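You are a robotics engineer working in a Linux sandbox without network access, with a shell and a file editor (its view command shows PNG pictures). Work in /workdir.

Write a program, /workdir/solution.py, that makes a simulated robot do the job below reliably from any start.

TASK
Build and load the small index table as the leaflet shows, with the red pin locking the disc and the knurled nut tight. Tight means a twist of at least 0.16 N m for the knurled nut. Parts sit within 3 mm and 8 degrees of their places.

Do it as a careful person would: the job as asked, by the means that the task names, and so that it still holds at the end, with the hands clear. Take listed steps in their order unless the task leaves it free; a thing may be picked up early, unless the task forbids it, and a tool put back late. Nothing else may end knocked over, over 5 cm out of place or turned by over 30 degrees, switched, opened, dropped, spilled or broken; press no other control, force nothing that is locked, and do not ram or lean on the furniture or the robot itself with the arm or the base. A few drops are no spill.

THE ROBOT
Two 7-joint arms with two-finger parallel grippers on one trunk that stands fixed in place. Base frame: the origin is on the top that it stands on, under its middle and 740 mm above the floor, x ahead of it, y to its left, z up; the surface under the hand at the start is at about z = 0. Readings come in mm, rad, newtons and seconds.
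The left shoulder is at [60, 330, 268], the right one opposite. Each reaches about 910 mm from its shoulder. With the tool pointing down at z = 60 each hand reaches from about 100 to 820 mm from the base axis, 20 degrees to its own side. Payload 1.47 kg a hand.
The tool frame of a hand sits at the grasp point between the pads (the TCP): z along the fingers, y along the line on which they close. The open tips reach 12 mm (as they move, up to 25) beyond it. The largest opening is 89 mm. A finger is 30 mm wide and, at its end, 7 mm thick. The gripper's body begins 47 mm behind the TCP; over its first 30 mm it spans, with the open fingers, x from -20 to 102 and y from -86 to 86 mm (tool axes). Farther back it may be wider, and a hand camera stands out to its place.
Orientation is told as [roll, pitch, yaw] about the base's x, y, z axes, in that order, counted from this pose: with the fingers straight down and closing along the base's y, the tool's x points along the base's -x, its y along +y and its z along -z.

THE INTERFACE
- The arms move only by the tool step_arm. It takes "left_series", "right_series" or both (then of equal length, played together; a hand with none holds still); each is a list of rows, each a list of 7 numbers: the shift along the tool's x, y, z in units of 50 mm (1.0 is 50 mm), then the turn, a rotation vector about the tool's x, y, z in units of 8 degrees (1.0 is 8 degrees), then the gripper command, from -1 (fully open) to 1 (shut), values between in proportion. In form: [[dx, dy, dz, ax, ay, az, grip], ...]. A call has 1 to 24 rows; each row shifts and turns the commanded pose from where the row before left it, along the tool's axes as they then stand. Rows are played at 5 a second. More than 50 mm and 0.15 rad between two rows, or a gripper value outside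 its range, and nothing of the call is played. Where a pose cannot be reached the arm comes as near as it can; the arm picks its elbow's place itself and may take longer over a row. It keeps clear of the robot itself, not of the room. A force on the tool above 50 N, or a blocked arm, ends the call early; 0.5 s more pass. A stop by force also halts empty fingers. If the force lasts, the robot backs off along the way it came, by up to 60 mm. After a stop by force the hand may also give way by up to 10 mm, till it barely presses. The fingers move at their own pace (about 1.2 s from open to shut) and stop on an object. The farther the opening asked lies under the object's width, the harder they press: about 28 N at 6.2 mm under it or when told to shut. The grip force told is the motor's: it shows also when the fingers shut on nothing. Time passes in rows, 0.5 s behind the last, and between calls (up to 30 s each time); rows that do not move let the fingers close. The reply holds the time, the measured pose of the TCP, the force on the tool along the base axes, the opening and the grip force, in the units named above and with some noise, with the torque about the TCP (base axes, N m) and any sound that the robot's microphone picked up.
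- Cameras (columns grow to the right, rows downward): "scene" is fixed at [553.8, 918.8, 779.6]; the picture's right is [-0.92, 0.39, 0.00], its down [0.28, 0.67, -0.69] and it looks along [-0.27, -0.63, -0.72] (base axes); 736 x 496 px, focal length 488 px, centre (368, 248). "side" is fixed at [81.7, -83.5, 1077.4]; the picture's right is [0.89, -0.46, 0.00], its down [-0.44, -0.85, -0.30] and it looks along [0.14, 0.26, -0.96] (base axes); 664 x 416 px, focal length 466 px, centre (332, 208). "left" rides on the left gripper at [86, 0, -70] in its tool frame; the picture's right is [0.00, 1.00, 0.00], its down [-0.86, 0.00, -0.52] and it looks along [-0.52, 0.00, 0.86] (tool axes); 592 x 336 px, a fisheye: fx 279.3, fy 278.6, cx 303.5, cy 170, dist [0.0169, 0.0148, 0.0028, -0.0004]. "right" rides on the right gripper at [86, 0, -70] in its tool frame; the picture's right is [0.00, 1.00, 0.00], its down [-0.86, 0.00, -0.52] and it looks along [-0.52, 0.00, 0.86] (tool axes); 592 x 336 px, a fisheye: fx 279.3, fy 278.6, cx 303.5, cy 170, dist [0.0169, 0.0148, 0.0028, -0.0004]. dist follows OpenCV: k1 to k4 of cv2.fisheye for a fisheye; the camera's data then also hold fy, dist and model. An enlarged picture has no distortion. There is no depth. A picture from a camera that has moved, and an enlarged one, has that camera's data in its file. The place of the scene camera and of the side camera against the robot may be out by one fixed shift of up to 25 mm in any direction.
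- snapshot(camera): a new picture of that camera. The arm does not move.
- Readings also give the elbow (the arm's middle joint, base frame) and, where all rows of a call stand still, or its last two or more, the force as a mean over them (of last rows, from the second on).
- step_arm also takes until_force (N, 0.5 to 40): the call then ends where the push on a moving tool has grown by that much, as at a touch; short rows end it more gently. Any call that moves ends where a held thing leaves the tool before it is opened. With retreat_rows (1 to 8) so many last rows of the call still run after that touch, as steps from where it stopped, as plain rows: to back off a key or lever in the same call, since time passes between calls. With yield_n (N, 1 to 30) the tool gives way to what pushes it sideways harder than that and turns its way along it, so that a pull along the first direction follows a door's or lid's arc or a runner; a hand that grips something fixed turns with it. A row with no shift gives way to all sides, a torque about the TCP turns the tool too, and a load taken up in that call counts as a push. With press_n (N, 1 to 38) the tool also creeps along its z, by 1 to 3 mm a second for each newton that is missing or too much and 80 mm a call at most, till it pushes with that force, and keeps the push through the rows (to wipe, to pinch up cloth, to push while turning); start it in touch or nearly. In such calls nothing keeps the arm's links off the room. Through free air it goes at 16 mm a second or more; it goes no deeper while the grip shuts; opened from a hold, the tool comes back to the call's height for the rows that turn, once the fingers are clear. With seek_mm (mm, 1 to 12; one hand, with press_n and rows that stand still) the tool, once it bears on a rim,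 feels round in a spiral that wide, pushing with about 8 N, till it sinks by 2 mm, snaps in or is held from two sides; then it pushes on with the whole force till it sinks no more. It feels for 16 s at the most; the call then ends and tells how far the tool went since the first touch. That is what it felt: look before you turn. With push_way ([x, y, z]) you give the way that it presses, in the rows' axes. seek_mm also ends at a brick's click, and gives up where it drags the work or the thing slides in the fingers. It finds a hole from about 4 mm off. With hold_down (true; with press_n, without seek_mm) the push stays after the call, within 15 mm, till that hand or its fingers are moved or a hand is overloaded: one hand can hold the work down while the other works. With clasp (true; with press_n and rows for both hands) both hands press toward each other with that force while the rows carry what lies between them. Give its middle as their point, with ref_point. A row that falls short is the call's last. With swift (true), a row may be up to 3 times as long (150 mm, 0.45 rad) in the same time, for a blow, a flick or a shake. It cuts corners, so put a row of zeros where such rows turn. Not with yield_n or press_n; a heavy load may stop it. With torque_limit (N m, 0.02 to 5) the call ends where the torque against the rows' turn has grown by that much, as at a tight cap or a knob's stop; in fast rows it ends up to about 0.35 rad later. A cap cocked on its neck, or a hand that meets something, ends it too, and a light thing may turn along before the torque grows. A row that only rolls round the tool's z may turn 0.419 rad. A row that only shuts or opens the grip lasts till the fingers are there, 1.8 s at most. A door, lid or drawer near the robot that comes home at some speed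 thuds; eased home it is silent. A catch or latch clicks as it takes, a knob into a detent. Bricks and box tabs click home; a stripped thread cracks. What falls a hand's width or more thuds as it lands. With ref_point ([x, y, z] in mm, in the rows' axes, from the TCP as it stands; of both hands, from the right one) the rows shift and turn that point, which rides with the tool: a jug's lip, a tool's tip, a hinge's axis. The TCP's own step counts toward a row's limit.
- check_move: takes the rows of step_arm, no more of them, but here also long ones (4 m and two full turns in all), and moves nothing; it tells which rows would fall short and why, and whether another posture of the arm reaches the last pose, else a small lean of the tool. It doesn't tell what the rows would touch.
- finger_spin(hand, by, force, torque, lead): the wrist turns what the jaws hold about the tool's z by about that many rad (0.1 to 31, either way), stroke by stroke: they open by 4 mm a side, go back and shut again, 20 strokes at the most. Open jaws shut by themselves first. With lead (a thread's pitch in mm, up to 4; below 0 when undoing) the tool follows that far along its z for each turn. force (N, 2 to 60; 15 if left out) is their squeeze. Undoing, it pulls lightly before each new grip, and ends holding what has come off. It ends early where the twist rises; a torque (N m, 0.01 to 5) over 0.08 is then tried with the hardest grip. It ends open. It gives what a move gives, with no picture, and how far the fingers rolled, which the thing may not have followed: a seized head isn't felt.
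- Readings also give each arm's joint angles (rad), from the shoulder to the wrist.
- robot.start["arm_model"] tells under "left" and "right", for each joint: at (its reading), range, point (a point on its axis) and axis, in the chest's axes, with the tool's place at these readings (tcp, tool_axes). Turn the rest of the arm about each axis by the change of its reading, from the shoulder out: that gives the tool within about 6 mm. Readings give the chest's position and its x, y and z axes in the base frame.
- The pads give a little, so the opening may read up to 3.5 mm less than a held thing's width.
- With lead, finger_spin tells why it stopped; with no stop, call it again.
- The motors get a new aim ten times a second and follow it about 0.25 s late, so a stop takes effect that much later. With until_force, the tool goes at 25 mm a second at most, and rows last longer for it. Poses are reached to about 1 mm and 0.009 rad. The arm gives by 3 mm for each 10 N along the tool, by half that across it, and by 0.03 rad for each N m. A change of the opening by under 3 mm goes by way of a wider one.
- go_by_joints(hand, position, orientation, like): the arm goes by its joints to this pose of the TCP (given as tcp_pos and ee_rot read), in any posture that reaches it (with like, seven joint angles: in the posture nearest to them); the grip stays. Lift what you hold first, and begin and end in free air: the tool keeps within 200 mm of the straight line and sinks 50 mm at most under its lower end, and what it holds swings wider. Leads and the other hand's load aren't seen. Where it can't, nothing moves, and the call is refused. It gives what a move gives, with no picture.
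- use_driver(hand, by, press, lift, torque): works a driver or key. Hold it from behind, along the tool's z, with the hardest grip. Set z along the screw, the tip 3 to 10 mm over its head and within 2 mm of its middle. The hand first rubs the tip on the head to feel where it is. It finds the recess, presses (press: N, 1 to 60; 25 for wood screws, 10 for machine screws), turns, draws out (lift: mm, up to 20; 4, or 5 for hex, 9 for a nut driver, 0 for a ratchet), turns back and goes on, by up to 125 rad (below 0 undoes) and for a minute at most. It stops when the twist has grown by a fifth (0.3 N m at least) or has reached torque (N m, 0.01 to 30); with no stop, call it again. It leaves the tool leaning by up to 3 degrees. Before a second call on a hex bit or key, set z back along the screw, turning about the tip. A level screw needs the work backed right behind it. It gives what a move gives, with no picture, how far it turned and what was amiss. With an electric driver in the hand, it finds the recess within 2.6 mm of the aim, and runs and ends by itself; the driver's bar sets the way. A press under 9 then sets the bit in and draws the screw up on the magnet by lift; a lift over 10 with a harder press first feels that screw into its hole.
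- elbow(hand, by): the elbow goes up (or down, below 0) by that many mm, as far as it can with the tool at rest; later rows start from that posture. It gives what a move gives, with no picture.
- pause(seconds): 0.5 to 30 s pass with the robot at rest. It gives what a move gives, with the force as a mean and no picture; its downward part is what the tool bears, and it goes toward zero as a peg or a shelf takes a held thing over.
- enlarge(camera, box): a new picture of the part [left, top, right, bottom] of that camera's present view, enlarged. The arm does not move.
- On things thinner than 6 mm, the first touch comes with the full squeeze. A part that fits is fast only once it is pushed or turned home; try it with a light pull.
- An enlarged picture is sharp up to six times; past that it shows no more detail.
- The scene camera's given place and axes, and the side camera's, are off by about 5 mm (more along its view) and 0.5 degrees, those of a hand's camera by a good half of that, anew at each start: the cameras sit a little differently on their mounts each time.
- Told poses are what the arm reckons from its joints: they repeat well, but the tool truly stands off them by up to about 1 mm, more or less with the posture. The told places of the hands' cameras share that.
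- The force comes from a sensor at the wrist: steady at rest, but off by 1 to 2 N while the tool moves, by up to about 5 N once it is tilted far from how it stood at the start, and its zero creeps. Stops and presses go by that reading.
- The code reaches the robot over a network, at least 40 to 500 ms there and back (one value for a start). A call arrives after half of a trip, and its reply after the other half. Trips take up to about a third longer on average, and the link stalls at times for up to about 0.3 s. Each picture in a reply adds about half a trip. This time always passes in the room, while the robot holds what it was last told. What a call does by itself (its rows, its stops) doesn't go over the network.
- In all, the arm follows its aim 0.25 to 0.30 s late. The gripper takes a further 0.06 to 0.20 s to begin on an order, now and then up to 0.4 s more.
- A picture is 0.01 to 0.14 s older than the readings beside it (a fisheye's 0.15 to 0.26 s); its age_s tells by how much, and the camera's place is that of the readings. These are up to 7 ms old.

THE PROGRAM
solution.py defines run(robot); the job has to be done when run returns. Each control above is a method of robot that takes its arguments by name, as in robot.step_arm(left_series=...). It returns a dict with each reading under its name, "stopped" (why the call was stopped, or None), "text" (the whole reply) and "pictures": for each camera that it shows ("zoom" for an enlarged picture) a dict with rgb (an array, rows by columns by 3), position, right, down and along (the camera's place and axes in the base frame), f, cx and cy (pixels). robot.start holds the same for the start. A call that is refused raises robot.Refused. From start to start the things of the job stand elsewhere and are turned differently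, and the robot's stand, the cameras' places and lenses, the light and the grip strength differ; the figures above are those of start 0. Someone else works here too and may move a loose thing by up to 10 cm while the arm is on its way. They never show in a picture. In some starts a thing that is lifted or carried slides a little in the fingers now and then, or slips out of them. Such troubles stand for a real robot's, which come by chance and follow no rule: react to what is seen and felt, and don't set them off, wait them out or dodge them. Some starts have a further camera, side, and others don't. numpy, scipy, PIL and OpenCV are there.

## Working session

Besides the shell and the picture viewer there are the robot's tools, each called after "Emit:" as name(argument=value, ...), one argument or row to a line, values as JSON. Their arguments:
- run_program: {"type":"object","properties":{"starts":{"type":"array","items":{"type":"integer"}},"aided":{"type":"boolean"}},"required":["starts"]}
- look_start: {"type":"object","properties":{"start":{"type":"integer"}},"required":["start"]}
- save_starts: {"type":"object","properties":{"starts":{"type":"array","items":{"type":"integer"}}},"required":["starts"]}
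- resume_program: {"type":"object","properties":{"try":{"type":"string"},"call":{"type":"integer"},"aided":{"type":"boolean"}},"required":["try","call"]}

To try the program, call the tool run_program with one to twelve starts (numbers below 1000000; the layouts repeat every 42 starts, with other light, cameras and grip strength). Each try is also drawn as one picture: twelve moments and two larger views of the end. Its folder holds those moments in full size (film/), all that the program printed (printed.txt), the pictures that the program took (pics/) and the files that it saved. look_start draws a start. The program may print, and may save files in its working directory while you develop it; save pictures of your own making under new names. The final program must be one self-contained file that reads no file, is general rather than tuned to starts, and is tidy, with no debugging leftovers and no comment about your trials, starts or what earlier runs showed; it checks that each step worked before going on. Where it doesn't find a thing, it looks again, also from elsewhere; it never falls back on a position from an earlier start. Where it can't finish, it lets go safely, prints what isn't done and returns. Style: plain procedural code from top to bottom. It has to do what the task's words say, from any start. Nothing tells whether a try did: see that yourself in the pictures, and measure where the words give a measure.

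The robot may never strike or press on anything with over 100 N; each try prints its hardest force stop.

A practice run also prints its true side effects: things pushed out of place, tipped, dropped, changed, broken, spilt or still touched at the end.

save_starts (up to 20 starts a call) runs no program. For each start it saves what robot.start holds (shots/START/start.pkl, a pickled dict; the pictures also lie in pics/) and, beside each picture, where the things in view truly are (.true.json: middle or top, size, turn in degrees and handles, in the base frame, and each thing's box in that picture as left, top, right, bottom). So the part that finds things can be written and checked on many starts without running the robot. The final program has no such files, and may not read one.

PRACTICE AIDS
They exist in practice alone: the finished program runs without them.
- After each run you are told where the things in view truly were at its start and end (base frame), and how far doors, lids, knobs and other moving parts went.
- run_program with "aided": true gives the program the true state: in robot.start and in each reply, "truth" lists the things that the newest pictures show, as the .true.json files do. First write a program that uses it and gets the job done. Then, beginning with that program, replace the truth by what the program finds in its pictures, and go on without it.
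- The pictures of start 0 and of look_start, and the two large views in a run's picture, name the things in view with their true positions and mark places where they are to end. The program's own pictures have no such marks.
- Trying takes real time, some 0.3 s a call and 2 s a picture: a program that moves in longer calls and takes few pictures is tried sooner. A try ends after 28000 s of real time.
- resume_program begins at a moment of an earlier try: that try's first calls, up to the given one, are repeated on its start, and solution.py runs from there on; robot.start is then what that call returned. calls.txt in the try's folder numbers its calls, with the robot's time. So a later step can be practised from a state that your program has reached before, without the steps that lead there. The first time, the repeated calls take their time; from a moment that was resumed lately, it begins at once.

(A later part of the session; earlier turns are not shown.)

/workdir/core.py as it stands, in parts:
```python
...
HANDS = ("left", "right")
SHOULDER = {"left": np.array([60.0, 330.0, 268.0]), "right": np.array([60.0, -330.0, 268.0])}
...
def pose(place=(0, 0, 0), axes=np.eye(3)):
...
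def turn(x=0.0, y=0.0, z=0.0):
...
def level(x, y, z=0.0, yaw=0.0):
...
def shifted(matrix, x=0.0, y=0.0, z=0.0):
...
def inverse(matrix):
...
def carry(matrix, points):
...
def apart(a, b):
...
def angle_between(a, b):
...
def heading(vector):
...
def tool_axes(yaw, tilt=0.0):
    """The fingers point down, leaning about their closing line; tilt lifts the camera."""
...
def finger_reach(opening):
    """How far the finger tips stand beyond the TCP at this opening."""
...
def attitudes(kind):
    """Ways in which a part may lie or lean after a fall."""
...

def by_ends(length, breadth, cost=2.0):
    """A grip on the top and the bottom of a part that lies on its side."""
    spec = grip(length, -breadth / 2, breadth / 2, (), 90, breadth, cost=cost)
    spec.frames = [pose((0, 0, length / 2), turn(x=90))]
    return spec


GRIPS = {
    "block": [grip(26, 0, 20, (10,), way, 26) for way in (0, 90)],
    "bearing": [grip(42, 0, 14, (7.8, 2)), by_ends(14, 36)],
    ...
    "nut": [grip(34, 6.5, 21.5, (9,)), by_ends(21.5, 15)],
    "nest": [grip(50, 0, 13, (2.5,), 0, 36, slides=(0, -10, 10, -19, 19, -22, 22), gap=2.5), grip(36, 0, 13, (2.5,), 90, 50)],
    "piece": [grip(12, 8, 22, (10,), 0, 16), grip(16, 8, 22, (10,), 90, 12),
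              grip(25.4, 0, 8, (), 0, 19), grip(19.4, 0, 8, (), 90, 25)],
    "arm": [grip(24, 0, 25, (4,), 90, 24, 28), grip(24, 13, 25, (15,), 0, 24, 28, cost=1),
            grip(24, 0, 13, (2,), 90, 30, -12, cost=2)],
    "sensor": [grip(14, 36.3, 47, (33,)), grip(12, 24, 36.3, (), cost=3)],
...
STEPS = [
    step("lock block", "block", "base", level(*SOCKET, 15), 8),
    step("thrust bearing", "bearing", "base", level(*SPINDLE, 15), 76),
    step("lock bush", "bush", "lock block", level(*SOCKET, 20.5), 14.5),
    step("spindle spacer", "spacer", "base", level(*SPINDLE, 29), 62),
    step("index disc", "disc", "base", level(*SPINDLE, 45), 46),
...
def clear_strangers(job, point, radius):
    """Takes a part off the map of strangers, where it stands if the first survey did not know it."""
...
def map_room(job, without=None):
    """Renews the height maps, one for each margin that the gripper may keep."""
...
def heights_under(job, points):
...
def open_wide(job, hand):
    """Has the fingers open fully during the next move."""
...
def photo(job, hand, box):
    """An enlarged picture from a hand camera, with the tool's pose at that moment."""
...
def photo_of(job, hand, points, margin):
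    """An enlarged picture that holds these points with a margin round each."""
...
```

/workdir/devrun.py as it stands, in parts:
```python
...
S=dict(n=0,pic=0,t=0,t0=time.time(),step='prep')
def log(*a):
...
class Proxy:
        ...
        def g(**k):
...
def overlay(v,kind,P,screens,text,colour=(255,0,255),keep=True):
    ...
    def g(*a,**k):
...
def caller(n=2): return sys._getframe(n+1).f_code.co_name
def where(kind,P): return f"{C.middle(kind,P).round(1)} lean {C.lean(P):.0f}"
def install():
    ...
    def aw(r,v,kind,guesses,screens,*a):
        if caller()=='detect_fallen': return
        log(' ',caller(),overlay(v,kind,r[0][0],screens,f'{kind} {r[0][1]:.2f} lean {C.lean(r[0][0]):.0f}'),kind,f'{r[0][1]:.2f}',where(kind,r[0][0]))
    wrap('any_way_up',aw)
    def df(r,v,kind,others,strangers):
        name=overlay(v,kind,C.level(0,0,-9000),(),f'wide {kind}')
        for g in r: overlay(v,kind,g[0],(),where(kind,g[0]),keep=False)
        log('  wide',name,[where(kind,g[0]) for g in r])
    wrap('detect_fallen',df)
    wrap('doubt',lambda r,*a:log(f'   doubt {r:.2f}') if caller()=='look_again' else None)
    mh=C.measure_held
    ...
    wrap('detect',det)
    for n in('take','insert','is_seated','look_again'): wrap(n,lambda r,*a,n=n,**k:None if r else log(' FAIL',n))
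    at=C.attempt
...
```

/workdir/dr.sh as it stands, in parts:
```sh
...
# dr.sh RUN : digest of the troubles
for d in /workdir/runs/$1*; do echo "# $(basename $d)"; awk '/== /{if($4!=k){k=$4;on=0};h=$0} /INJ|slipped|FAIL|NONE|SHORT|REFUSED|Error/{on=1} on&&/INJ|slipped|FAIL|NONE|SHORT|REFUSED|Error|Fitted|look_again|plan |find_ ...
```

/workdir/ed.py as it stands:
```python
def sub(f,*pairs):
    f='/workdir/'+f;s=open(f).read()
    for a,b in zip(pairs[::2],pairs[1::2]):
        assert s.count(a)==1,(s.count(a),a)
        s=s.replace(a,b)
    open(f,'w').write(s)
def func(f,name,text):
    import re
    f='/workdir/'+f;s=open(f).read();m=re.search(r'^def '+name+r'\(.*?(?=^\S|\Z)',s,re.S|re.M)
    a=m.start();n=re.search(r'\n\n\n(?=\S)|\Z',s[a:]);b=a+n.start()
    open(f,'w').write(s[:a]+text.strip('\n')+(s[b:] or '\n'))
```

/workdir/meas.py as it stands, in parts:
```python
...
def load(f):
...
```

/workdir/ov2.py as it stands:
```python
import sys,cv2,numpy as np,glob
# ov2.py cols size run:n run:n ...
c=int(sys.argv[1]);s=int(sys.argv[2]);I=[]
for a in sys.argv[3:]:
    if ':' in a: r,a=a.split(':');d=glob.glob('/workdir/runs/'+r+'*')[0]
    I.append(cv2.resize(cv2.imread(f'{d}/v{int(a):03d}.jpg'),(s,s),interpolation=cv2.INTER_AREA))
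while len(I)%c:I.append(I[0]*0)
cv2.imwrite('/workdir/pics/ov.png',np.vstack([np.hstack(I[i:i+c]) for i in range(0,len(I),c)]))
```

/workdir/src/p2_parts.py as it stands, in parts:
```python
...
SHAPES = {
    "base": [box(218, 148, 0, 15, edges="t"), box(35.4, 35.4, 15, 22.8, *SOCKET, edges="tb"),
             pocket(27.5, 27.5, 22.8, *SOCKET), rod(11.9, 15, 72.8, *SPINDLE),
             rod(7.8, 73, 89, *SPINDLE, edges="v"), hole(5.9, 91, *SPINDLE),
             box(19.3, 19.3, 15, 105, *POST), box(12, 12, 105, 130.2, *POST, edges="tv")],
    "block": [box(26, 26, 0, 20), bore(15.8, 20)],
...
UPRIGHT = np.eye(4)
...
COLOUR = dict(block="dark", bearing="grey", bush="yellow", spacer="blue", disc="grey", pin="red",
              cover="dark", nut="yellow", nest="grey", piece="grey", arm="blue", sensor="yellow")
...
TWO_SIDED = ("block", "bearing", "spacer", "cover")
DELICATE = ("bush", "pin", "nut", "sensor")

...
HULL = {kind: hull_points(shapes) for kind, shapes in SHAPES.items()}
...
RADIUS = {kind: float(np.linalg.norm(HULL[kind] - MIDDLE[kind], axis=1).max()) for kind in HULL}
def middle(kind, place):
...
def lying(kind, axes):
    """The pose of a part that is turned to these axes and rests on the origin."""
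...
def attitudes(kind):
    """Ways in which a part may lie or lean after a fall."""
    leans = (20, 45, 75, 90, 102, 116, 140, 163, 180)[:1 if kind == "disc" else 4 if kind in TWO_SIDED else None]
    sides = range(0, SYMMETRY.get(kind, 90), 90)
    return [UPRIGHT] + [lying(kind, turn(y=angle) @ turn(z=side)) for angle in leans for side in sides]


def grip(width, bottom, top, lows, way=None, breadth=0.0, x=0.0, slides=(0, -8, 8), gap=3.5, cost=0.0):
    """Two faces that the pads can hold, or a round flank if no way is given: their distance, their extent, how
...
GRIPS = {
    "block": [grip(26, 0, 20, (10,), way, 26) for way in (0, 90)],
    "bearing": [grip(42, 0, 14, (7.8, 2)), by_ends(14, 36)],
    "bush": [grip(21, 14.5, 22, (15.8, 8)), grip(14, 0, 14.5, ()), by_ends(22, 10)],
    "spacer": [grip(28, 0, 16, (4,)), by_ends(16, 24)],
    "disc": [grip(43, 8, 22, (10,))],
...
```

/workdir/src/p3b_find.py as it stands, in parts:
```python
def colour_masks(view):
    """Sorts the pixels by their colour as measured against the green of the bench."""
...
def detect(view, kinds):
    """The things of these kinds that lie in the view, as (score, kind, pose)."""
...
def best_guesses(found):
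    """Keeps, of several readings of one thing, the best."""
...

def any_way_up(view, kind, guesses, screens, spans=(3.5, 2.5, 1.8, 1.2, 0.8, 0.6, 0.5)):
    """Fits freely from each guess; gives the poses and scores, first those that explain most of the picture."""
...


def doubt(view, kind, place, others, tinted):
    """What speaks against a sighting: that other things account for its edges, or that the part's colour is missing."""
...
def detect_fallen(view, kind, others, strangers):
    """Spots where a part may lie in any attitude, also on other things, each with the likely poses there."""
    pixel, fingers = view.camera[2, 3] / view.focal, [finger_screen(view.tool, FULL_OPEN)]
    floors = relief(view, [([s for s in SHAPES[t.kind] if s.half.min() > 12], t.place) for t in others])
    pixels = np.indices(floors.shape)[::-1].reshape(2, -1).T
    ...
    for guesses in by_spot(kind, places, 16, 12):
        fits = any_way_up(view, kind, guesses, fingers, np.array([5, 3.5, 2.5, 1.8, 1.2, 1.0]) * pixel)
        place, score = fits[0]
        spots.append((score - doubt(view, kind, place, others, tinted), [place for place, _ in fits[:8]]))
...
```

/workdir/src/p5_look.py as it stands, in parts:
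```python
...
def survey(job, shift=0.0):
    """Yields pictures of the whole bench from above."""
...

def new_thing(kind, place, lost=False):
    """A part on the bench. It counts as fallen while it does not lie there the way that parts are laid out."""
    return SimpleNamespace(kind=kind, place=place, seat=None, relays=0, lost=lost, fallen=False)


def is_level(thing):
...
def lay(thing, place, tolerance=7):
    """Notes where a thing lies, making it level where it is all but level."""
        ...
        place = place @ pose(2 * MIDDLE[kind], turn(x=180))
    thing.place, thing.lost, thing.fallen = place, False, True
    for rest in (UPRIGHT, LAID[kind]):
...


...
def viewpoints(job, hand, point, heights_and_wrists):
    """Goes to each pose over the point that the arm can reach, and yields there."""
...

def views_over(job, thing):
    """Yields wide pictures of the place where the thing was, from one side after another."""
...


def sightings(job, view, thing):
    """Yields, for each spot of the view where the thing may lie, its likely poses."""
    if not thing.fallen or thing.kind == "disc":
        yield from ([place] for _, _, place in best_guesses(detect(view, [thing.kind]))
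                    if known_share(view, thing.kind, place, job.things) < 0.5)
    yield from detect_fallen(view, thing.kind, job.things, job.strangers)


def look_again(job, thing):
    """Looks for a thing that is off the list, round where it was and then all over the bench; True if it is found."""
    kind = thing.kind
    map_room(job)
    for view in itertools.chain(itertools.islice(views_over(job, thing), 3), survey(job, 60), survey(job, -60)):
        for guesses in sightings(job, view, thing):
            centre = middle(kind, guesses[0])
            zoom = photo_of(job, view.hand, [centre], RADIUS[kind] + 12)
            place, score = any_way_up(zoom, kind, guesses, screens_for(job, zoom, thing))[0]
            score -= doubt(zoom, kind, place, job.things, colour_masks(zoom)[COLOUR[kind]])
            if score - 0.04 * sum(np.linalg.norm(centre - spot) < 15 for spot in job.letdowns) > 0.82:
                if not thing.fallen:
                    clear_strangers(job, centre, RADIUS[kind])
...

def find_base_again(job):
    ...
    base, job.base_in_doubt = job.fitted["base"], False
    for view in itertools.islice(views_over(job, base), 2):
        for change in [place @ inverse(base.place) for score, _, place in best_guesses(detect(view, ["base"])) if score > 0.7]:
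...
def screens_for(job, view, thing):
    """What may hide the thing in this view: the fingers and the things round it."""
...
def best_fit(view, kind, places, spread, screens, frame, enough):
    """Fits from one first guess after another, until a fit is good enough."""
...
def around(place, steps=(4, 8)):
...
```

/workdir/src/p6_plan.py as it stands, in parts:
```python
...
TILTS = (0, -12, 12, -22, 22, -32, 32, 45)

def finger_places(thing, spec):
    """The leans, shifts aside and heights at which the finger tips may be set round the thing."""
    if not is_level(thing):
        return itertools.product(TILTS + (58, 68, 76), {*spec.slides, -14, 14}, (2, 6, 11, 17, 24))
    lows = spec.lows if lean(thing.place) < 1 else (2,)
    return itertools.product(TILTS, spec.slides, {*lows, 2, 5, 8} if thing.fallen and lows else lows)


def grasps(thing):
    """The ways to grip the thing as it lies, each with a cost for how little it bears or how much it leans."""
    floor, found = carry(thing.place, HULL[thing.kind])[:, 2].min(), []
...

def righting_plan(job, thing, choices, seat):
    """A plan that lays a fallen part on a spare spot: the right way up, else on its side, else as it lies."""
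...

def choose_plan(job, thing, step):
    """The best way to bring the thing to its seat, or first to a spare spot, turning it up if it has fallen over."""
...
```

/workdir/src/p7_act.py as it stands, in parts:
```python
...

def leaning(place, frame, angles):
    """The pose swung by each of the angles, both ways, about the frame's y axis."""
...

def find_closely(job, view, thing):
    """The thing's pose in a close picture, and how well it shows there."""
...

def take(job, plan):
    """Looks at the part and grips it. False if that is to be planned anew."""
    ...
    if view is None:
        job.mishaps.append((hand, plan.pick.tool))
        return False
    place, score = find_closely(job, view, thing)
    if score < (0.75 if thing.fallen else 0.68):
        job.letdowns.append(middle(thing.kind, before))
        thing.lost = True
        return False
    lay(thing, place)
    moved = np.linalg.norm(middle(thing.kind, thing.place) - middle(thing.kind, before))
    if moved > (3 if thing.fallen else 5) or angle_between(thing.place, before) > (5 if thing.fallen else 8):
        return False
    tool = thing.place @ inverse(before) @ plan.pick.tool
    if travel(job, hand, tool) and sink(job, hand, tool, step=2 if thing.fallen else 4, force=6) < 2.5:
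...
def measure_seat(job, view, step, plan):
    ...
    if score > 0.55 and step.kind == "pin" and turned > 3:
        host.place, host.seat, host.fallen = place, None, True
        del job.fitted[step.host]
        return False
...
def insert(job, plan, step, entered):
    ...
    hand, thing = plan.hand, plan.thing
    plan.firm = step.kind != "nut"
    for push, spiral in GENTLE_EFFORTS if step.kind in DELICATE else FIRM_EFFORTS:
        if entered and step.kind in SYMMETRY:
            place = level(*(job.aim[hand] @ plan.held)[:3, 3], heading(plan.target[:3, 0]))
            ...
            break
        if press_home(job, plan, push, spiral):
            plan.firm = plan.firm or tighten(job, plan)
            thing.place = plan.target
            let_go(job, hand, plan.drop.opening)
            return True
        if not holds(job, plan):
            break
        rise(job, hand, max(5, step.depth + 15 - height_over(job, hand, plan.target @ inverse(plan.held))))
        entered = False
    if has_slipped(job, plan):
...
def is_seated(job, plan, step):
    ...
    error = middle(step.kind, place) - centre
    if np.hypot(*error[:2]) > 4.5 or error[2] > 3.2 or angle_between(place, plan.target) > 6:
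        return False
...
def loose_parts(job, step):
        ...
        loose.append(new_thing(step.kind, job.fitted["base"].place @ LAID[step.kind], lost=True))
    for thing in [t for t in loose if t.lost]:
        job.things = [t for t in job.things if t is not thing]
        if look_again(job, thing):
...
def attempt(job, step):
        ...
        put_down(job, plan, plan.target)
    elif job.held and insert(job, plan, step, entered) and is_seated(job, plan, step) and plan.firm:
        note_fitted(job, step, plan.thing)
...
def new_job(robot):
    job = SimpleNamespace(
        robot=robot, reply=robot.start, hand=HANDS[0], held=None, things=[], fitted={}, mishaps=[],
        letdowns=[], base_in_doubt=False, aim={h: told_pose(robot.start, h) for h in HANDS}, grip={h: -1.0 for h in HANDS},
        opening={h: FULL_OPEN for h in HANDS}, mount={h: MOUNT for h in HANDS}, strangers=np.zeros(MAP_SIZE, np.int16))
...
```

```bash
cd /workdir && python3 - <<'EOF'
from ed import *
func('src/p3_see.py','fit','''
def fit(view, kind, place, spread, screens=(), spans=(2.5, 1.8, 1.2, 0.8, 0.6, 0.5), frame=None, also=()):
    """Moves the model onto the picture's edges; gives its pose and the share of its edges found.

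    spread tells how far it may shift along and turn about the frame's axes (the room's, if none).
    Further pictures of the same thing come in also, each with its screens."""
    frame, looks = pose(place[:3, 3]) if frame is None else frame, [(view, screens), *also]
    drift = np.zeros(6)
    for span in spans:
        matches = [match_edges(v, kind, place, s, span) for v, s in looks]
        points, offsets, ways, contrast = map(np.concatenate, zip(*matches))
        good = contrast > 1.5
        if good.sum() < 10:
            return place, 0.0
        step = robust_step(twist_rows(points[good], ways[good], frame), offsets[good], spread, drift, span)
        place, drift = twisted(frame, step) @ place, drift + step
    return place, float(np.mean([support(v, kind, place, s) for v, s in looks]))
''')
func('src/p3b_find.py','any_way_up','''
def any_way_up(view, kind, guesses, screens, spans=(3.5, 2.5, 1.8, 1.2, 0.8, 0.6, 0.5), also=()):
    """Fits freely from each guess; gives the poses and scores, first those that explain most of the picture."""
    def merit(place, score):
        return (score - 0.65) * np.sqrt(sum(len(shown_edges(v, kind, place, s)[0]) for v, s in [(view, screens), *also]))

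    fits = [fit(view, kind, g, [6, 6, 4, 8, 8, 8], screens, spans, pose(middle(kind, g)), also) for g in guesses]
    return sorted(fits, key=lambda result: -merit(*result))
''')
sub('src/p3b_find.py','s.half.min() > 12]','s.half.min() >= 12]',
'''        fits = any_way_up(view, kind, guesses, fingers, np.array([5, 3.5, 2.5, 1.8, 1.2, 1.0]) * pixel)
''','''        screens = fingers + [(SHAPES[t.kind], t.place) for t in others if apart(t.place, guesses[0]) < RADIUS[t.kind] + 50]
        fits = any_way_up(view, kind, guesses, screens, np.array([5, 3.5, 2.5, 1.8, 1.2, 1.0]) * pixel)
''')
sub('src/p2_parts.py','''DELICATE = ("bush", "pin", "nut", "sensor")''','''SHANK = dict(bush=14.5, pin=24, sensor=18.5)
DELICATE = (*SHANK, "nut")''',
'''    """Ways in which a part may lie or lean after a fall."""''','''    """Ways in which a part may stand, stick in a hole, lean or lie after a fall."""''',
'''    return [UPRIGHT] + [lying(''','''    standing = [level(0, 0, -sunk) for sunk in {0, SHANK.get(kind, 0)}]
    return standing + [lying(''')
func('src/p5_look.py','new_thing','''
def new_thing(kind, place, lost=False):
    """A part on the bench. It counts as fallen while it does not lie there the way that parts are laid out."""
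    return SimpleNamespace(kind=kind, place=place, seat=None, relays=0, lost=lost, fallen=False, measured=False)
''')
sub('src/p5_look.py','thing.place, thing.lost, thing.fallen = place, False, True','thing.place, thing.lost, thing.fallen, thing.measured = place, False, True, False')
func('src/p5_look.py','views_over','''
def stations_over(job, point, height, asides=(0,)):
    """Brings a hand's camera over the point from one side after another, and yields that hand."""
    for hand in sorted(HANDS, key=lambda h: abs(np.linalg.norm(point[:2] - SHOULDER[h][:2]) - 380)):
        open_wide(job, hand)
        ways = [(height, wrist, 20, aside) for wrist in (180, 90, 270, 135, 225, 50, 310) for aside in asides]
        for _ in viewpoints(job, hand, point, ways):
            yield hand


def views_over(job, thing, count):
    """Yields wide pictures of the place where the thing was."""
    stations = stations_over(job, middle(thing.kind, thing.place), 480 if RADIUS[thing.kind] > 60 else 360)
    return (photo(job, hand, (188, 0, 418, 230)) for hand in itertools.islice(stations, count))


def size_up(job, thing, guesses):
    """Fixes how a thing lies by close pictures from three sides; False if they do not show it there."""
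    kind, centre = thing.kind, middle(thing.kind, guesses[0])
    stations = stations_over(job, centre, centre[2] + 130 + 1.6 * RADIUS[kind], (75, -75))
    views = [photo_of(job, hand, [centre], RADIUS[kind] + 18) for hand in itertools.islice(stations, 3)]
    if not views:
        return False
    (view, screens), *also = looks = [(view, screens_for(job, view, thing)) for view in views]
    guesses = [shifted(place, z=up) for place in guesses[:4] for up in (0, -6, 6)]
    for _ in range(2):
        best, _ = any_way_up(view, kind, guesses, screens, (5, 4, 3, 2, 1.5, 1.2, 1.0), also)[0]
        frames = [level(*middle(kind, best), yaw) for yaw in (0, 90)]
        guesses = [best] + [place for frame in frames for place in leaning(best, frame, (14, 28))]
    others = [t for t in job.things if t is not thing]
    scores = [fit(v, kind, best, [1, 1, 0.3, 0.3, 0.3, 1], s, (1.5, 1, 0.7, 0.5))[1]
              - doubt(v, kind, best, others, colour_masks(v)[COLOUR[kind]]) for v, s in looks]
    if np.mean(sorted(scores)[-2:]) < 0.72:
        return False
    lay(thing, best, 5)
    thing.measured = True
    return True
''')
func('src/p5_look.py','sightings','''
def sightings(job, view, thing):
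    """The spots of the view where the thing may lie, the surest first, each with its likely poses there."""
    kind, found = thing.kind, []
    laid = [] if thing.fallen and kind != "disc" else best_guesses(detect(view, [kind]))
    for guesses in [[place] for _, _, place in laid] + detect_fallen(view, kind, job.things, job.strangers):
        zoom = photo_of(job, view.hand, [middle(kind, guesses[0])], RADIUS[kind] + 12)
        fits = any_way_up(zoom, kind, guesses, screens_for(job, zoom, thing))
        score = fits[0][1] - doubt(zoom, kind, fits[0][0], job.things, colour_masks(zoom)[COLOUR[kind]])
        found.append((score, [place for place, _ in fits]))
    return [guesses for score, guesses in sorted(found, key=lambda entry: -entry[0]) if score > 0.75]
''')
func('src/p5_look.py','look_again','''
def look_again(job, thing):
    """Looks for a thing that is off the list, round where it was and then all over the bench; True if it is found."""
    fallen = thing.fallen
    map_room(job)
    for view in itertools.chain(views_over(job, thing, 3), survey(job, 60), survey(job, -60)):
        if any(size_up(job, thing, guesses) for guesses in sightings(job, view, thing)):
            if not fallen and not thing.fallen:
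                clear_strangers(job, middle(thing.kind, thing.place), RADIUS[thing.kind])
            return True
    return False
''')
sub('src/p5_look.py','itertools.islice(views_over(job, base), 2)','views_over(job, base, 2)')
s=open('src/p7_act.py').read()
a=s.index('def leaning(');b=s.index('def find_closely(');c=s.index('def take(')
lean=s[a:b];open('src/p7_act.py','w').write(s[:a]+s[c:])
open('src/p5_look.py','a').write('\n\n'+lean.rstrip()+'\n')
sub('src/p7_act.py','''    place, score = find_closely(job, view, thing)
    if score < (0.75 if thing.fallen else 0.68):
        job.letdowns.append(middle(thing.kind, before))
        thing.lost = True
        return False
    lay(thing, place)
    moved = np.linalg.norm(middle(thing.kind, thing.place) - middle(thing.kind, before))
    if moved > (3 if thing.fallen else 5) or angle_between(thing.place, before) > (5 if thing.fallen else 8):
        return False
''','''    place, score = best_fit(view, thing.kind, around(before), [5, 5, 0.5, 0.01, 0.01, 5], screens_for(job, view, thing),
                            pose(middle(thing.kind, before)), 0.9)
    if score < (0.6 if thing.measured else 0.68):
        thing.lost = True
        return False
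    thing.place = shifted(place, z=before[2, 3] - place[2, 3])
    moved = np.linalg.norm(middle(thing.kind, thing.place) - middle(thing.kind, before))
    thing.measured = moved < 5 and angle_between(thing.place, before) < 8
    if not thing.measured:
        return False
''','''    job.mishaps.append((hand, plan.pick.tool))
    let_go(job, hand, plan.pick.opening)
''','''    job.mishaps.append((hand, plan.pick.tool))
    thing.measured = False
    let_go(job, hand, plan.pick.opening)
''','fitted={}, mishaps=[],\n        letdowns=[], base_in','fitted={}, mishaps=[],\n        base_in',
'''    for thing in [t for t in loose if t.lost]:
        job.things =''','''    for thing in [t for t in loose if t.fallen and not t.lost and not t.measured]:
        map_room(job)
        thing.lost = not size_up(job, thing, [thing.place])
    for thing in [t for t in loose if t.lost]:
        job.things =''',
'error[2] > 3.2 or','error[2] > min(4.5, 0.7 * step.depth) or',
'''        host.place, host.seat, host.fallen = place, None, True
''','''        host.place, host.seat, host.fallen, host.measured = place, None, True, True
''',
'''    for push, spiral in GENTLE_EFFORTS if step.kind in DELICATE else FIRM_EFFORTS:
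''','''    for effort, (push, spiral) in enumerate(GENTLE_EFFORTS if step.kind in DELICATE else FIRM_EFFORTS):
''','''        if press_home(job, plan, push, spiral):
            plan.firm = plan.firm or tighten(job, plan)
            thing.place = plan.target
            let_go(job, hand, plan.drop.opening)
            return True
        if not holds(job, plan):
            break
        rise(job, hand, max(5, step.depth + 15 - height_over(job, hand, plan.target @ inverse(plan.held))))
''','''        home = press_home(job, plan, push, spiral)
        if not holds(job, plan):
            break
        left = height_over(job, hand, plan.target @ inverse(plan.held))
        if home or effort == 3 and step.kind != "nut" and left < step.depth - 5:
            plan.felt = home and (step.kind != "nut" or tighten(job, plan))
            thing.place = plan.target
            let_go(job, hand, plan.drop.opening)
            return True
        rise(job, hand, max(5, step.depth + 15 - left))
''','''    plan.firm = step.kind != "nut"
''','''    plan.felt = False
''','and is_seated(job, plan, step) and plan.firm:','and is_seated(job, plan, step) and plan.felt:')
# grasps that turn the part square
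func('src/p6_plan.py','finger_places','''
def finger_places(thing, spec):
    """The leans, shifts aside and heights at which the finger tips may be set round the thing."""
    if not is_level(thing):
        return itertools.product(TILTS + (58, 68, 76), {*spec.slides, -14, 14}, (2, 6, 11, 17, 24))
    lows = spec.lows if lean(thing.place) < 1 else (2,)
    if thing.fallen and lows:
        return itertools.product(TILTS + (58,), {*spec.slides, -14, 14}, {*lows, 2, 5, 8, lows[0] + 4})
    return itertools.product(TILTS, spec.slides, lows)
''')
func('src/p6_plan.py','grasps','''
def grasps(thing, skews=(0,)):
    """The ways to grip the thing as it lies, each with a cost for how little it bears or how much it leans.

    The pads may meet the part askew, or while it leans on them: they turn it square between them as they shut."""
    untouched, found = carry(thing.place, HULL[thing.kind]), []
    for spec, own, skew in [(spec, own, skew) for spec in GRIPS[thing.kind] for own in spec.frames for skew in skews]:
        centre, line = (thing.place @ own)[:3, 3], (thing.place @ own)[:3, 1]
        if abs(line[2]) > (0.45 if thing.fallen else 0.15) or skew and len(spec.frames) > 1 and lean(thing.place) < 1:
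            continue
        square = twisted(pose(centre), [0, 0, 0, *np.degrees(line[2]) * np.cross([0, 0, 1], line)])
        place = twisted(pose(centre), [0, 0, 0, 0, 0, skew]) @ square @ thing.place
        face, hull = carry(place @ own, spec.face), carry(place, HULL[thing.kind])
        for flip, (tilt, slide, low) in itertools.product((-90, 90), finger_places(thing, spec)):
            axes = tool_axes(heading(line) + skew + flip, tilt)
            aside = np.r_[axes[:2, 0], 0] / np.hypot(*axes[:2, 0])
            tips = pose(np.r_[centre[:2], untouched[:, 2].min() + low + 15 * abs(axes[2, 0])] + slide * aside, axes)
            local = (face - tips[:3, 3]) @ axes
            inside = np.minimum(15 - abs(local[:, 0]), np.where(local[:, 2] > -35, -local[:, 2], 0))
            touched = face[inside > 0.4]
            if inside.max() < 3.5 or np.ptp(touched, axis=0).max() < 3:
                continue
            play = abs(between_fingers(untouched, tips)[:, 1]).max(initial=0) * 2 - spec.width
            body = between_fingers(hull, tips)
            if (abs(body[:, 1]) > spec.width / 2 + 1.2).any() or (body[:, 2] < -60).any() or spec.width + play > 75:
                continue
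            bite = min(inside.max(), np.ptp(touched, axis=0).max())
            cost = (spec.cost + abs(slide) / 12 + 0.4 * max(0, 6 - bite) + 0.15 * max(0, 10 - bite) + 6 * abs(line[2])
                    + abs(skew) / 8 + abs(tilt) / (15 if lean(thing.place) < 1 else 60))
            tool = tips @ pose((0, 0, -finger_reach(spec.width)))
            found.append(SimpleNamespace(tool=tool, width=spec.width, gap=spec.gap, play=max(0, int(play)), cost=cost,
                                         held=inverse(tool) @ place, point=carry(inverse(place), touched.mean(0))))
    return found
''')
sub('src/p6_plan.py','def grasps(','''def between_fingers(points, tips):
    """Those of the points that the fingers sweep as they shut, in the frame of the finger tips."""
    local = (points - tips[:3, 3]) @ tips[:3, :3]
    return local[(abs(local[:, 0]) < 16) & (local[:, 2] < 1)]


def grasps(''')
func('src/p6_plan.py','righting_plan','''
def righting_plan(job, thing, seat):
    """A plan that lays a part on a spare spot: the right way up, else on its side, else as it lies."""
    spots = spare_spots(job, thing, min(HANDS, key=lambda hand: apart(pose(SHOULDER[hand]), seat)))
    right = [0, 180] if thing.kind in TWO_SIDED else [90] if thing.kind in ("pin", "sensor") else [0]
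    for skews in ((0,), (-16, 16), (-32, 32)):
        choices = grasps(thing, skews)
        for goals in (right, [90], [lean(thing.place)]):
            plan = cheapest(job, thing, laying_grasps(thing, choices, goals),
                            lambda grasp: [(spot @ grasp.rest, cost) for spot, cost in spots], hope=5)
            if plan:
                return plan
    return None
''')
s=open('src/p6_plan.py').read();a=s.index('def choose_plan(')
open('src/p6_plan.py','w').write(s[:a]+'''def seating_plan(job, thing, step):
    """The best way to bring the thing to its seat, directly or by way of a spot where it is easier to grip."""
    seats, choices = [(place, 0) for place in seats_of(job, step)], grasps(thing)
    fitting = [g for g in choices if step.kind != "nut" or abs(g.held[2, 2]) > 0.999 and np.hypot(*g.held[:2, 3]) < 1]
    if is_entered(thing, step, seat_of(job, step)):
        nearest = min(seats, key=lambda entry: angle_between(entry[0], thing.place))
        return cheapest(job, thing, fitting, lambda _: [nearest])
    direct = cheapest(job, thing, fitting, lambda _: seats)
    limit = np.inf if direct is None else direct.price - 5
    if thing.relays > 5 or not is_level(thing):
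        return direct
    then = cheapest(job, thing, fitting, lambda _: seats, limit, anywhere=True)
    if then is None:
        return direct
    places = [(spot @ lying(step.kind, thing.place[:3, :3]), cost) for spot, cost in spare_spots(job, thing, then.hand)]
    places = [(p, cost + stop_cost(job, then.hand, p @ inverse(then.held), then.width + 11)) for p, cost in places]
    return cheapest(job, thing, choices, lambda _: places, limit - then.price + 3, hope=2) or direct


def choose_plan(job, thing, step):
    """The next move for a part. One that has fallen over is set up first, but for the sensor, which hardly stands."""
    map_room(job, without=thing)
    plan = seating_plan(job, thing, step) if is_level(thing) or thing.kind == "sensor" else None
    if plan or is_entered(thing, step, seat_of(job, step)):
        return plan
    return righting_plan(job, thing, seat_of(job, step))
''')
sub('devrun.py',"""        if caller()=='detect_fallen': return
        log(' ',caller(),overlay(""","""        if caller()=='detect_fallen': return
        if caller()=='size_up':
            S['su']=not S.get('su')
            if S['su']: return
            for v2,s2 in a[1]: overlay(v2,kind,r[0][0],s2,'also')
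        log(' ',caller(),overlay(""","if caller()=='look_again' else None)","if caller() in('sightings','size_up','<listcomp>') and r>0 else None)","'is_seated','look_again'):","'is_seated','look_again','size_up'):")
sub('dr.sh','look_again|plan |find_closely|is_seated','size_up|plan |is_seated')
EOF
python3 build.py; export OMP_NUM_THREADS=1; (python3 t9.py 018_start2/noplan576 018_start2/noplan599 018_start5/noplan707 018_start1/noplan270 018_start1/noplan282 & python3 t3.py 0 1 3 5 12; wait)
```

```text
0: bush $8 1s; nest $10 0s; nest $7 0s; time 4
1: pin $7 1s; nut relay $6 0s; nest $10 0s; time 4
3: pin relay $3 0s; nest $11 0s; time 3
5: bush $8 1s; pin relay $2 1s; nest $11 0s; nest $11 0s; arm $9 0s; time 5
12: block relay $7 0s; nest $12 0s; time 4
018_start2/noplan576 piece [61.4 14.8 23.4] lean 177 NONE 11
1334
  (33.3, [33.3, -11.0, -35.4, -149.9, -195.1], 'left', 25.4, array([522., -57.,  52.,  54.,   0.,  22.]))
  (33.3, [33.3, -11.0, -35.4, -149.9, -250.3], 'right', 25.4, array([361.,  38.,  52., 319.,   0.,  22.]))
  (33.3, [33.3, -11.0, -71.8, -149.9, -195.1], 'left', 25.4, array([522., -57.,  52., 234.,   0., -22.]))
018_start2/noplan599 piece [64.2 35.  24.6] lean 0 right w16 tilt -22>-22 lean 0 $18.4 5
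018_start5/noplan707 piece [87.4 35.6 22.9] lean 90 NONE 5
357
  (34.3, [34.3, 31.6, -84.3, -66.6, -132.6], 'left', 25.4, array([244.,  14.,  47.,  58.,   0.,  45.]))
  (38.3, [38.3, 35.6, -80.3, -62.6, -128.6], 'left', 25.4, array([244.,  14.,  43.,  58.,   0.,  45.]))
  (40.4, [37.3, 40.4, -73.9, -42.2, -131.5], 'left', 25.4, array([246.,  15.,  45.,  57.,   0.,  58.]))
018_start1/noplan270 pin [ 64.5 -29.   40.3] lean 180 right w8 tilt 58>-32 lean 90 $29.6 23
018_start1/noplan282 pin [ 65.7 -28.8  40.6] lean 179 right w8 tilt 58>-32 lean 89 $25.5 10
```

```bash
cd /workdir && python3 - <<'EOF'
from ed import *
sub('src/p2_parts.py','''for way in (0, 90)],''','''for way in (0, 90)] + [by_ends(20, 24)],''',
'''grip(36, 0, 13, (2.5,), 90, 50)],''','''grip(36, 0, 13, (2.5,), 90, 50),
             by_ends(13, 34)],''','''grip(19.4, 0, 8, (), 90, 25)],''','''grip(19.4, 0, 8, (), 90, 25), by_ends(22, 12)],''',
'''90, 30, -12, cost=2)],''','''90, 30, -12, cost=2), by_ends(13, 22, -10)],''',
'''def by_ends(length, breadth, cost=2.0):''','''def by_ends(length, breadth, x=0.0):''','90, breadth, cost=cost)','90, breadth, cost=2)','pose((0, 0, length / 2), turn(x=90))','pose((x, 0, length / 2), turn(x=90))')
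EOF
python3 build.py; export OMP_NUM_THREADS=1; python3 t9.py 018_start5/noplan707; cat > t10.py <<'EOF'
# how many random fallen poses on and round the base have no plan
from viz import *
import core,time,sys
core.reachable=lambda *a,**k:True
k=int(sys.argv[1]);rng=np.random.default_rng(k)
POSES=dict(bush=[(0,0),(76.4,0)],spacer=[(0,0),(90,0)],pin=[(90,0)],cover=[(0,0)],nut=[(0,0),(180,0),(90,0)],nest=[(0,0),(180,0)],piece=[(0,0),(90,90),(116,0),(180,0)],arm=[(0,0),(90,90)],sensor=[(95,0)])
for kind in sys.argv[2:]:
  out=kind+':'
  for th,side in POSES[kind]:
   n=0
   for rep in range(6):
    T,st=pickle.load(open(f'pics/room{k}.pkl','rb'))
    job=SimpleNamespace(things=[new_thing(t.kind,t.place) for t in T],strangers=st,fitted={},mishaps=[],hand='left')
    b=[t for t in job.things if t.kind=='base'][0];b.seat=np.eye(4);job.fitted['base']=b
    for s in STEPS:
        t=[t for t in job.things if t.kind==s.kind and t.seat is None][0]
        if s.kind==kind and s.name[-1] not in '12': break
        t.place=seat_of(job,s);t.seat=s.seat;job.fitted[s.name]=t
    map_room(job,t)
    for _ in range(9000):
        rest=level(0,0,0,rng.uniform(0,360))@lying(kind,turn(y=th)@turn(z=side))
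        q=rng.uniform(-1,1,2)*[140,110];xy=carry(b.place,[*q,0]);P=shifted(rest,*xy[:2]);h=heights_under(job,carry(P,HULL[kind]))[:,0]
        if np.percentile(h,40)>=h.max()-1 and h.max()<70: break
    lay(t,shifted(P,z=h.max()))
    if choose_plan(job,t,s) is None: out+=f' [{th} at {q.round()} z{h.max()}]'
  print(out,flush=True)
EOF
(timeout 560 python3 t10.py 4 bush spacer pin cover nut sensor > pics/a.txt 2>&1 & timeout 560 python3 t10.py 0 nest piece arm > pics/b.txt 2>&1; wait); cat pics/a.txt pics/b.txt
```

```text
018_start5/noplan707 piece [87.4 35.6 22.9] lean 90 left w22 tilt -12>0 lean 90 $10.8 1
bush:
spacer:
pin:
cover:
nut:
sensor: [95 at [-76.  91.] z0]
nest:
piece:
arm:
```

```bash
cd /workdir
cp -r src src_019; python3 -m pyflakes core.py 2>/dev/null | head
```

```text
(no output)
```

Emit:
run_program(
  starts=[6,7,8,9,10,11],
)

```text
start 6: the program ran to its end; ended at 817 s after 378 calls; force stops 0; side effects: none; picture: runs/019_start6/film.png
truly, at the start (base frame, mm): index table base middle [305.0, 105.0, 66.0], turned -90.0 degrees; thrust bearing middle [186.0, 310.0, 7.0], turned -13.0 degrees; spindle spacer middle [421.0, 106.0, 8.0], turned -69.0 degrees; lock block middle [471.0, 198.0, 10.0], turned 20.0 degrees; lock bush middle [304.0, 460.0, 11.0], turned -94.0 degrees; index disc middle [379.0, 334.0, 11.0], turned -83.0 degrees; hub cover middle [317.0, 548.0, 5.0], turned 7.0 degrees; nest block middle [128.0, 79.0, 7.0], turned -84.0 degrees; test piece middle [357.0, -217.0, 11.0], turned 161.0 degrees; nest block middle [359.0, -285.0, 7.0], turned 120.0 degrees; test piece middle [300.0, -221.0, 11.0], turned 35.0 degrees; nest block middle [170.0, -176.0, 7.0], turned 110.0 degrees; test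 piece middle [254.0, -78.0, 11.0], turned 123.0 degrees; nest block middle [136.0, 3.0, 7.0], turned -151.0 degrees; test piece middle [346.0, -55.0, 11.0], turned 19.0 degrees; sensor arm middle [640.0, -207.0, 13.0], turned -170.0 degrees
truly, at the end (base frame, mm): index table base middle [305.0, 105.0, 66.0], turned -90.0 degrees; thrust bearing middle [305.0, 125.0, 22.0], turned 23.0 degrees; spindle spacer middle [305.0, 125.0, 37.0], turned -82.0 degrees; lock block middle [256.0, 75.0, 25.0], turned 0.0 degrees; lock bush middle [257.0, 75.0, 32.0], turned -21.0 degrees; index disc middle [229.0, 133.0, 56.0], turned -164.0 degrees; hub cover middle [317.0, 548.0, 5.0], turned 7.0 degrees; nest block middle [128.0, 79.0, 7.0], turned -84.0 degrees; test piece middle [357.0, -217.0, 11.0], turned 161.0 degrees; nest block middle [359.0, -285.0, 7.0], turned 120.0 degrees; test piece middle [300.0, -221.0, 11.0], turned 35.0 degrees; nest block middle [170.0, -176.0, 7.0], turned 110.0 degrees; test piece middle [254.0, -78.0, 11.0], turned 123.0 degrees; nest block middle [136.0, 3.0, 7.0], turned -151.0 degrees; test piece middle [346.0, -55.0, 11.0], turned 19.0 degrees; sensor arm middle [640.0, -207.0, 13.0], turned -170.0 degrees
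done 4 tries 10 real 1191

start 7: the program ran to its end; ended at 1181 s after 760 calls; force stops 0; side effects: none; picture: runs/019_start7/film.png
truly, at the start (base frame, mm): index table base middle [221.0, -19.0, 66.0], turned 127.0 degrees; thrust bearing middle [29.0, 91.0, 7.0], turned 151.0 degrees; spindle spacer middle [231.0, 384.0, 8.0], turned 8.0 degrees; lock block middle [211.0, 219.0, 10.0], turned -81.0 degrees; lock bush middle [164.0, 284.0, 11.0], turned -141.0 degrees; index disc middle [372.0, 247.0, 11.0], turned -81.0 degrees; hub cover middle [327.0, 446.0, 5.0], turned -29.0 degrees; nest block middle [264.0, -204.0, 7.0], turned 85.0 degrees; test piece middle [159.0, -226.0, 11.0], turned 146.0 degrees; nest block middle [440.0, -13.0, 7.0], turned 171.0 degrees; test piece middle [502.0, -300.0, 11.0], turned 138.0 degrees; nest block middle [224.0, -313.0, 7.0], turned -44.0 degrees; test piece middle [498.0, -119.0, 11.0], turned 110.0 degrees; nest block middle [304.0, -294.0, 7.0], turned -31.0 degrees; test piece middle [384.0, -234.0, 11.0], turned 98.0 degrees; sensor arm middle [431.0, -152.0, 13.0], turned 107.0 degrees
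truly, at the end (base frame, mm): index table base middle [221.0, -19.0, 66.0], turned 127.0 degrees; spindle spacer middle [233.0, -36.0, 37.0], turned 28.0 degrees; lock block middle [244.0, 34.0, 25.0], turned 37.0 degrees; lock bush middle [244.0, 34.0, 32.0], turned -165.0 degrees; index disc middle [234.0, -35.0, 56.0], turned 37.0 degrees; hub cover middle [234.0, -35.0, 72.0], turned -81.0 degrees; nest block middle [264.0, -204.0, 7.0], turned 85.0 degrees; test piece middle [159.0, -226.0, 11.0], turned 146.0 degrees; nest block middle [440.0, -13.0, 7.0], turned 171.0 degrees; test piece middle [502.0, -300.0, 11.0], turned 138.0 degrees; nest block middle [224.0, -313.0, 7.0], turned -44.0 degrees; test piece middle [498.0, -119.0, 11.0], turned 110.0 degrees; nest block middle [304.0, -294.0, 7.0], turned -31.0 degrees; test piece middle [384.0, -234.0, 11.0], turned 98.0 degrees; sensor arm middle [431.0, -152.0, 13.0], turned 107.0 degrees; lock pin middle [244.0, 34.0, 54.0], turned 61.0 degrees
done 7 tries 20 real 1879

start 8: the program ran to its end; ended at 1892 s after 1046 calls; force stops 0; side effects: none; picture: runs/019_start8/film.png
truly, at the start (base frame, mm): index table base middle [305.0, 8.0, 66.0], turned -95.0 degrees; thrust bearing middle [479.0, 386.0, 7.0], turned 99.0 degrees; spindle spacer middle [428.0, 70.0, 8.0], turned 21.0 degrees; lock block middle [220.0, 244.0, 10.0], turned -115.0 degrees; lock bush middle [154.0, 181.0, 11.0], turned -114.0 degrees; index disc middle [404.0, 246.0, 11.0], turned -82.0 degrees; hub cover middle [587.0, 403.0, 5.0], turned 50.0 degrees; nest block middle [356.0, -152.0, 7.0], turned 74.0 degrees; test piece middle [255.0, 180.0, 11.0], turned -41.0 degrees; nest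 block middle [341.0, -329.0, 7.0], turned -45.0 degrees; test piece middle [459.0, -116.0, 11.0], turned -42.0 degrees; nest block middle [96.0, -67.0, 7.0], turned -91.0 degrees; test piece middle [253.0, -216.0, 11.0], turned -48.0 degrees; nest block middle [544.0, -389.0, 7.0], turned -156.0 degrees; test piece middle [357.0, -257.0, 11.0], turned -33.0 degrees; sensor arm middle [161.0, -301.0, 13.0], turned -60.0 degrees
truly, at the end (base frame, mm): index table base middle [305.0, 9.0, 66.0], turned -95.0 degrees; thrust bearing middle [307.0, 29.0, 22.0], turned -125.0 degrees; spindle spacer middle [307.0, 29.0, 37.0], turned -28.0 degrees; lock block middle [253.0, -16.0, 25.0], turned -5.0 degrees; lock bush middle [254.0, -17.0, 32.0], turned -42.0 degrees; index disc middle [307.0, 29.0, 56.0], turned -95.0 degrees; hub cover middle [307.0, 29.0, 72.0], turned -45.0 degrees; nest block middle [303.0, -27.0, 60.0], turned -5.0 degrees; test piece middle [255.0, 180.0, 11.0], turned -41.0 degrees; nest block middle [341.0, -329.0, 7.0], turned -45.0 degrees; test piece middle [459.0, -116.0, 11.0], turned -42.0 degrees; nest block middle [363.0, 24.0, 60.0], turned 85.0 degrees; test piece middle [253.0, -216.0, 11.0], turned -48.0 degrees; nest block middle [312.0, 84.0, 60.0], turned 175.0 degrees; test piece middle [357.0, -257.0, 11.0], turned -33.0 degrees; sensor arm middle [161.0, -301.0, 13.0], turned -60.0 degrees
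done 11 tries 38 real 2642

start 9: the program ran to its end; ended at 2509 s after 1000 calls; force stops 0; side effects: none; picture: runs/019_start9/film.png
truly, at the start (base frame, mm): index table base middle [321.0, -89.0, 66.0], turned -87.0 degrees; thrust bearing middle [244.0, 387.0, 7.0], turned 3.0 degrees; spindle spacer middle [227.0, 209.0, 8.0], turned -10.0 degrees; lock block middle [93.0, 40.0, 10.0], turned 50.0 degrees; lock bush middle [111.0, -12.0, 11.0], turned -38.0 degrees; index disc middle [381.0, 145.0, 11.0], turned -85.0 degrees; hub cover middle [507.0, 303.0, 5.0], turned -36.0 degrees; nest block middle [228.0, -271.0, 7.0], turned 75.0 degrees; test piece middle [180.0, -63.0, 11.0], turned -9.0 degrees; nest block middle [433.0, -256.0, 7.0], turned -123.0 degrees; test piece middle [545.0, -319.0, 11.0], turned -144.0 degrees; nest block middle [469.0, -57.0, 7.0], turned 85.0 degrees; test piece middle [289.0, -377.0, 11.0], turned -114.0 degrees; nest block middle [345.0, -263.0, 7.0], turned 152.0 degrees; test piece middle [53.0, -245.0, 11.0], turned 69.0 degrees; sensor arm middle [380.0, -441.0, 13.0], turned 150.0 degrees
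truly, at the end (base frame, mm): index table base middle [321.0, -89.0, 66.0], turned -87.0 degrees; thrust bearing middle [320.0, -69.0, 22.0], turned 176.0 degrees; spindle spacer middle [320.0, -69.0, 37.0], turned -130.0 degrees; lock block middle [274.0, -120.0, 25.0], turned 93.0 degrees; lock bush middle [274.0, -120.0, 32.0], turned -111.0 degrees; index disc middle [291.0, 5.0, 55.0], turned -156.0 degrees; hub cover middle [507.0, 303.0, 5.0], turned -36.0 degrees; nest block middle [228.0, -271.0, 7.0], turned 75.0 degrees; test piece middle [180.0, -63.0, 11.0], turned -9.0 degrees; nest block middle [433.0, -256.0, 7.0], turned -123.0 degrees; test piece middle [545.0, -319.0, 11.0], turned -144.0 degrees; nest block middle [469.0, -57.0, 7.0], turned 85.0 degrees; test piece middle [289.0, -377.0, 11.0], turned -114.0 degrees; nest block middle [345.0, -263.0, 7.0], turned 152.0 degrees; test piece middle [53.0, -245.0, 11.0], turned 69.0 degrees; sensor arm middle [380.0, -441.0, 13.0], turned 150.0 degrees
done 4 tries 31 real 3519

start 10: the program ran to its end; ended at 2652 s after 1779 calls; force stops 1, the hardest at 64 N; side effects: none; picture: runs/019_start10/film.png
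truly, at the start (base frame, mm): index table base middle [286.0, 231.0, 66.0], turned 179.0 degrees; thrust bearing middle [135.0, 425.0, 7.0], turned -151.0 degrees; spindle spacer middle [111.0, 525.0, 8.0], turned 94.0 degrees; lock block middle [348.0, 632.0, 10.0], turned -75.0 degrees; lock bush middle [458.0, 176.0, 11.0], turned -177.0 degrees; index disc middle [400.0, 449.0, 11.0], turned -77.0 degrees; hub cover middle [308.0, 705.0, 5.0], turned 80.0 degrees; nest block middle [237.0, -7.0, 7.0], turned -12.0 degrees; test piece middle [430.0, 234.0, 11.0], turned 99.0 degrees; nest block middle [148.0, -47.0, 7.0], turned -41.0 degrees; test piece middle [427.0, 106.0, 11.0], turned 53.0 degrees; nest block middle [282.0, -87.0, 7.0], turned -155.0 degrees; test piece middle [362.0, -150.0, 11.0], turned -168.0 degrees; nest block middle [620.0, -117.0, 7.0], turned -125.0 degrees; test piece middle [538.0, -44.0, 11.0], turned -140.0 degrees; sensor arm middle [380.0, 23.0, 13.0], turned 16.0 degrees
truly, at the end (base frame, mm): index table base middle [286.0, 231.0, 66.0], turned 179.0 degrees; thrust bearing middle [306.0, 231.0, 22.0], turned 44.0 degrees; spindle spacer middle [307.0, 231.0, 37.0], turned 97.0 degrees; lock block middle [258.0, 281.0, 25.0], turned 179.0 degrees; lock bush middle [257.0, 281.0, 32.0], turned -100.0 degrees; index disc middle [307.0, 230.0, 56.0], turned 90.0 degrees; hub cover middle [307.0, 231.0, 72.0], turned 26.0 degrees; nest block middle [251.0, 231.0, 59.0], turned -90.0 degrees; test piece middle [145.0, -64.0, 9.0], turned 180.0 degrees; nest block middle [363.0, 230.0, 60.0], turned 89.0 degrees; test piece middle [427.0, 106.0, 11.0], turned 53.0 degrees; nest block middle [307.0, 174.0, 60.0], turned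 179.0 degrees; test piece middle [362.0, -150.0, 11.0], turned -168.0 degrees; nest block middle [307.0, 287.0, 60.0], turned 180.0 degrees; test piece middle [538.0, -44.0, 11.0], turned -140.0 degrees; sensor arm middle [380.0, 23.0, 13.0], turned 16.0 degrees
done 12 tries 53 real 3755

start 11: the program ran to its end; ended at 2475 s after 1364 calls; force stops 0; side effects: none; picture: runs/019_start11/film.png
truly, at the start (base frame, mm): index table base middle [305.0, -95.0, 66.0], turned -90.0 degrees; thrust bearing middle [162.0, -17.0, 7.0], turned 44.0 degrees; spindle spacer middle [442.0, -72.0, 8.0], turned 7.0 degrees; lock bush middle [154.0, 134.0, 11.0], turned 83.0 degrees; index disc middle [368.0, 145.0, 11.0], turned -74.0 degrees; hub cover middle [332.0, 335.0, 5.0], turned -51.0 degrees; nest block middle [226.0, -261.0, 7.0], turned -71.0 degrees; test piece middle [478.0, -25.0, 11.0], turned 66.0 degrees; nest block middle [145.0, -402.0, 7.0], turned 53.0 degrees; test piece middle [521.0, -361.0, 11.0], turned 70.0 degrees; nest block middle [159.0, -259.0, 7.0], turned 81.0 degrees; test piece middle [334.0, -377.0, 11.0], turned 48.0 degrees; nest block middle [153.0, -127.0, 7.0], turned 139.0 degrees; test piece middle [389.0, -401.0, 11.0], turned 54.0 degrees; sensor arm middle [331.0, -312.0, 13.0], turned -27.0 degrees; lock pin middle [281.0, -423.0, 11.0], turned -29.0 degrees
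truly, at the end (base frame, mm): index table base middle [305.0, -95.0, 66.0], turned -90.0 degrees; thrust bearing middle [305.0, -75.0, 22.0], turned -46.0 degrees; spindle spacer middle [305.0, -75.0, 37.0], turned -84.0 degrees; lock block middle [255.0, -124.0, 25.0], turned 0.0 degrees; lock bush middle [255.0, -124.0, 32.0], turned -55.0 degrees; index disc middle [305.0, -75.0, 56.0], turned -91.0 degrees; hub cover middle [305.0, -75.0, 72.0], turned -115.0 degrees; nest block middle [304.0, -131.0, 60.0], turned 179.0 degrees; test piece middle [303.0, -130.0, 71.0], turned 179.0 degrees; nest block middle [248.0, -74.0, 59.0], turned -90.0 degrees; test piece middle [248.0, -74.0, 71.0], turned -89.0 degrees; nest block middle [306.0, -18.0, 60.0], turned 179.0 degrees; test piece middle [361.0, -75.0, 71.0], turned 89.0 degrees; nest block middle [361.0, -75.0, 60.0], turned -91.0 degrees; test piece middle [306.0, -18.0, 71.0], turned 179.0 degrees; sensor arm middle [305.0, -159.0, 117.0], turned -90.0 degrees
done 17 tries 51 real 3833
```

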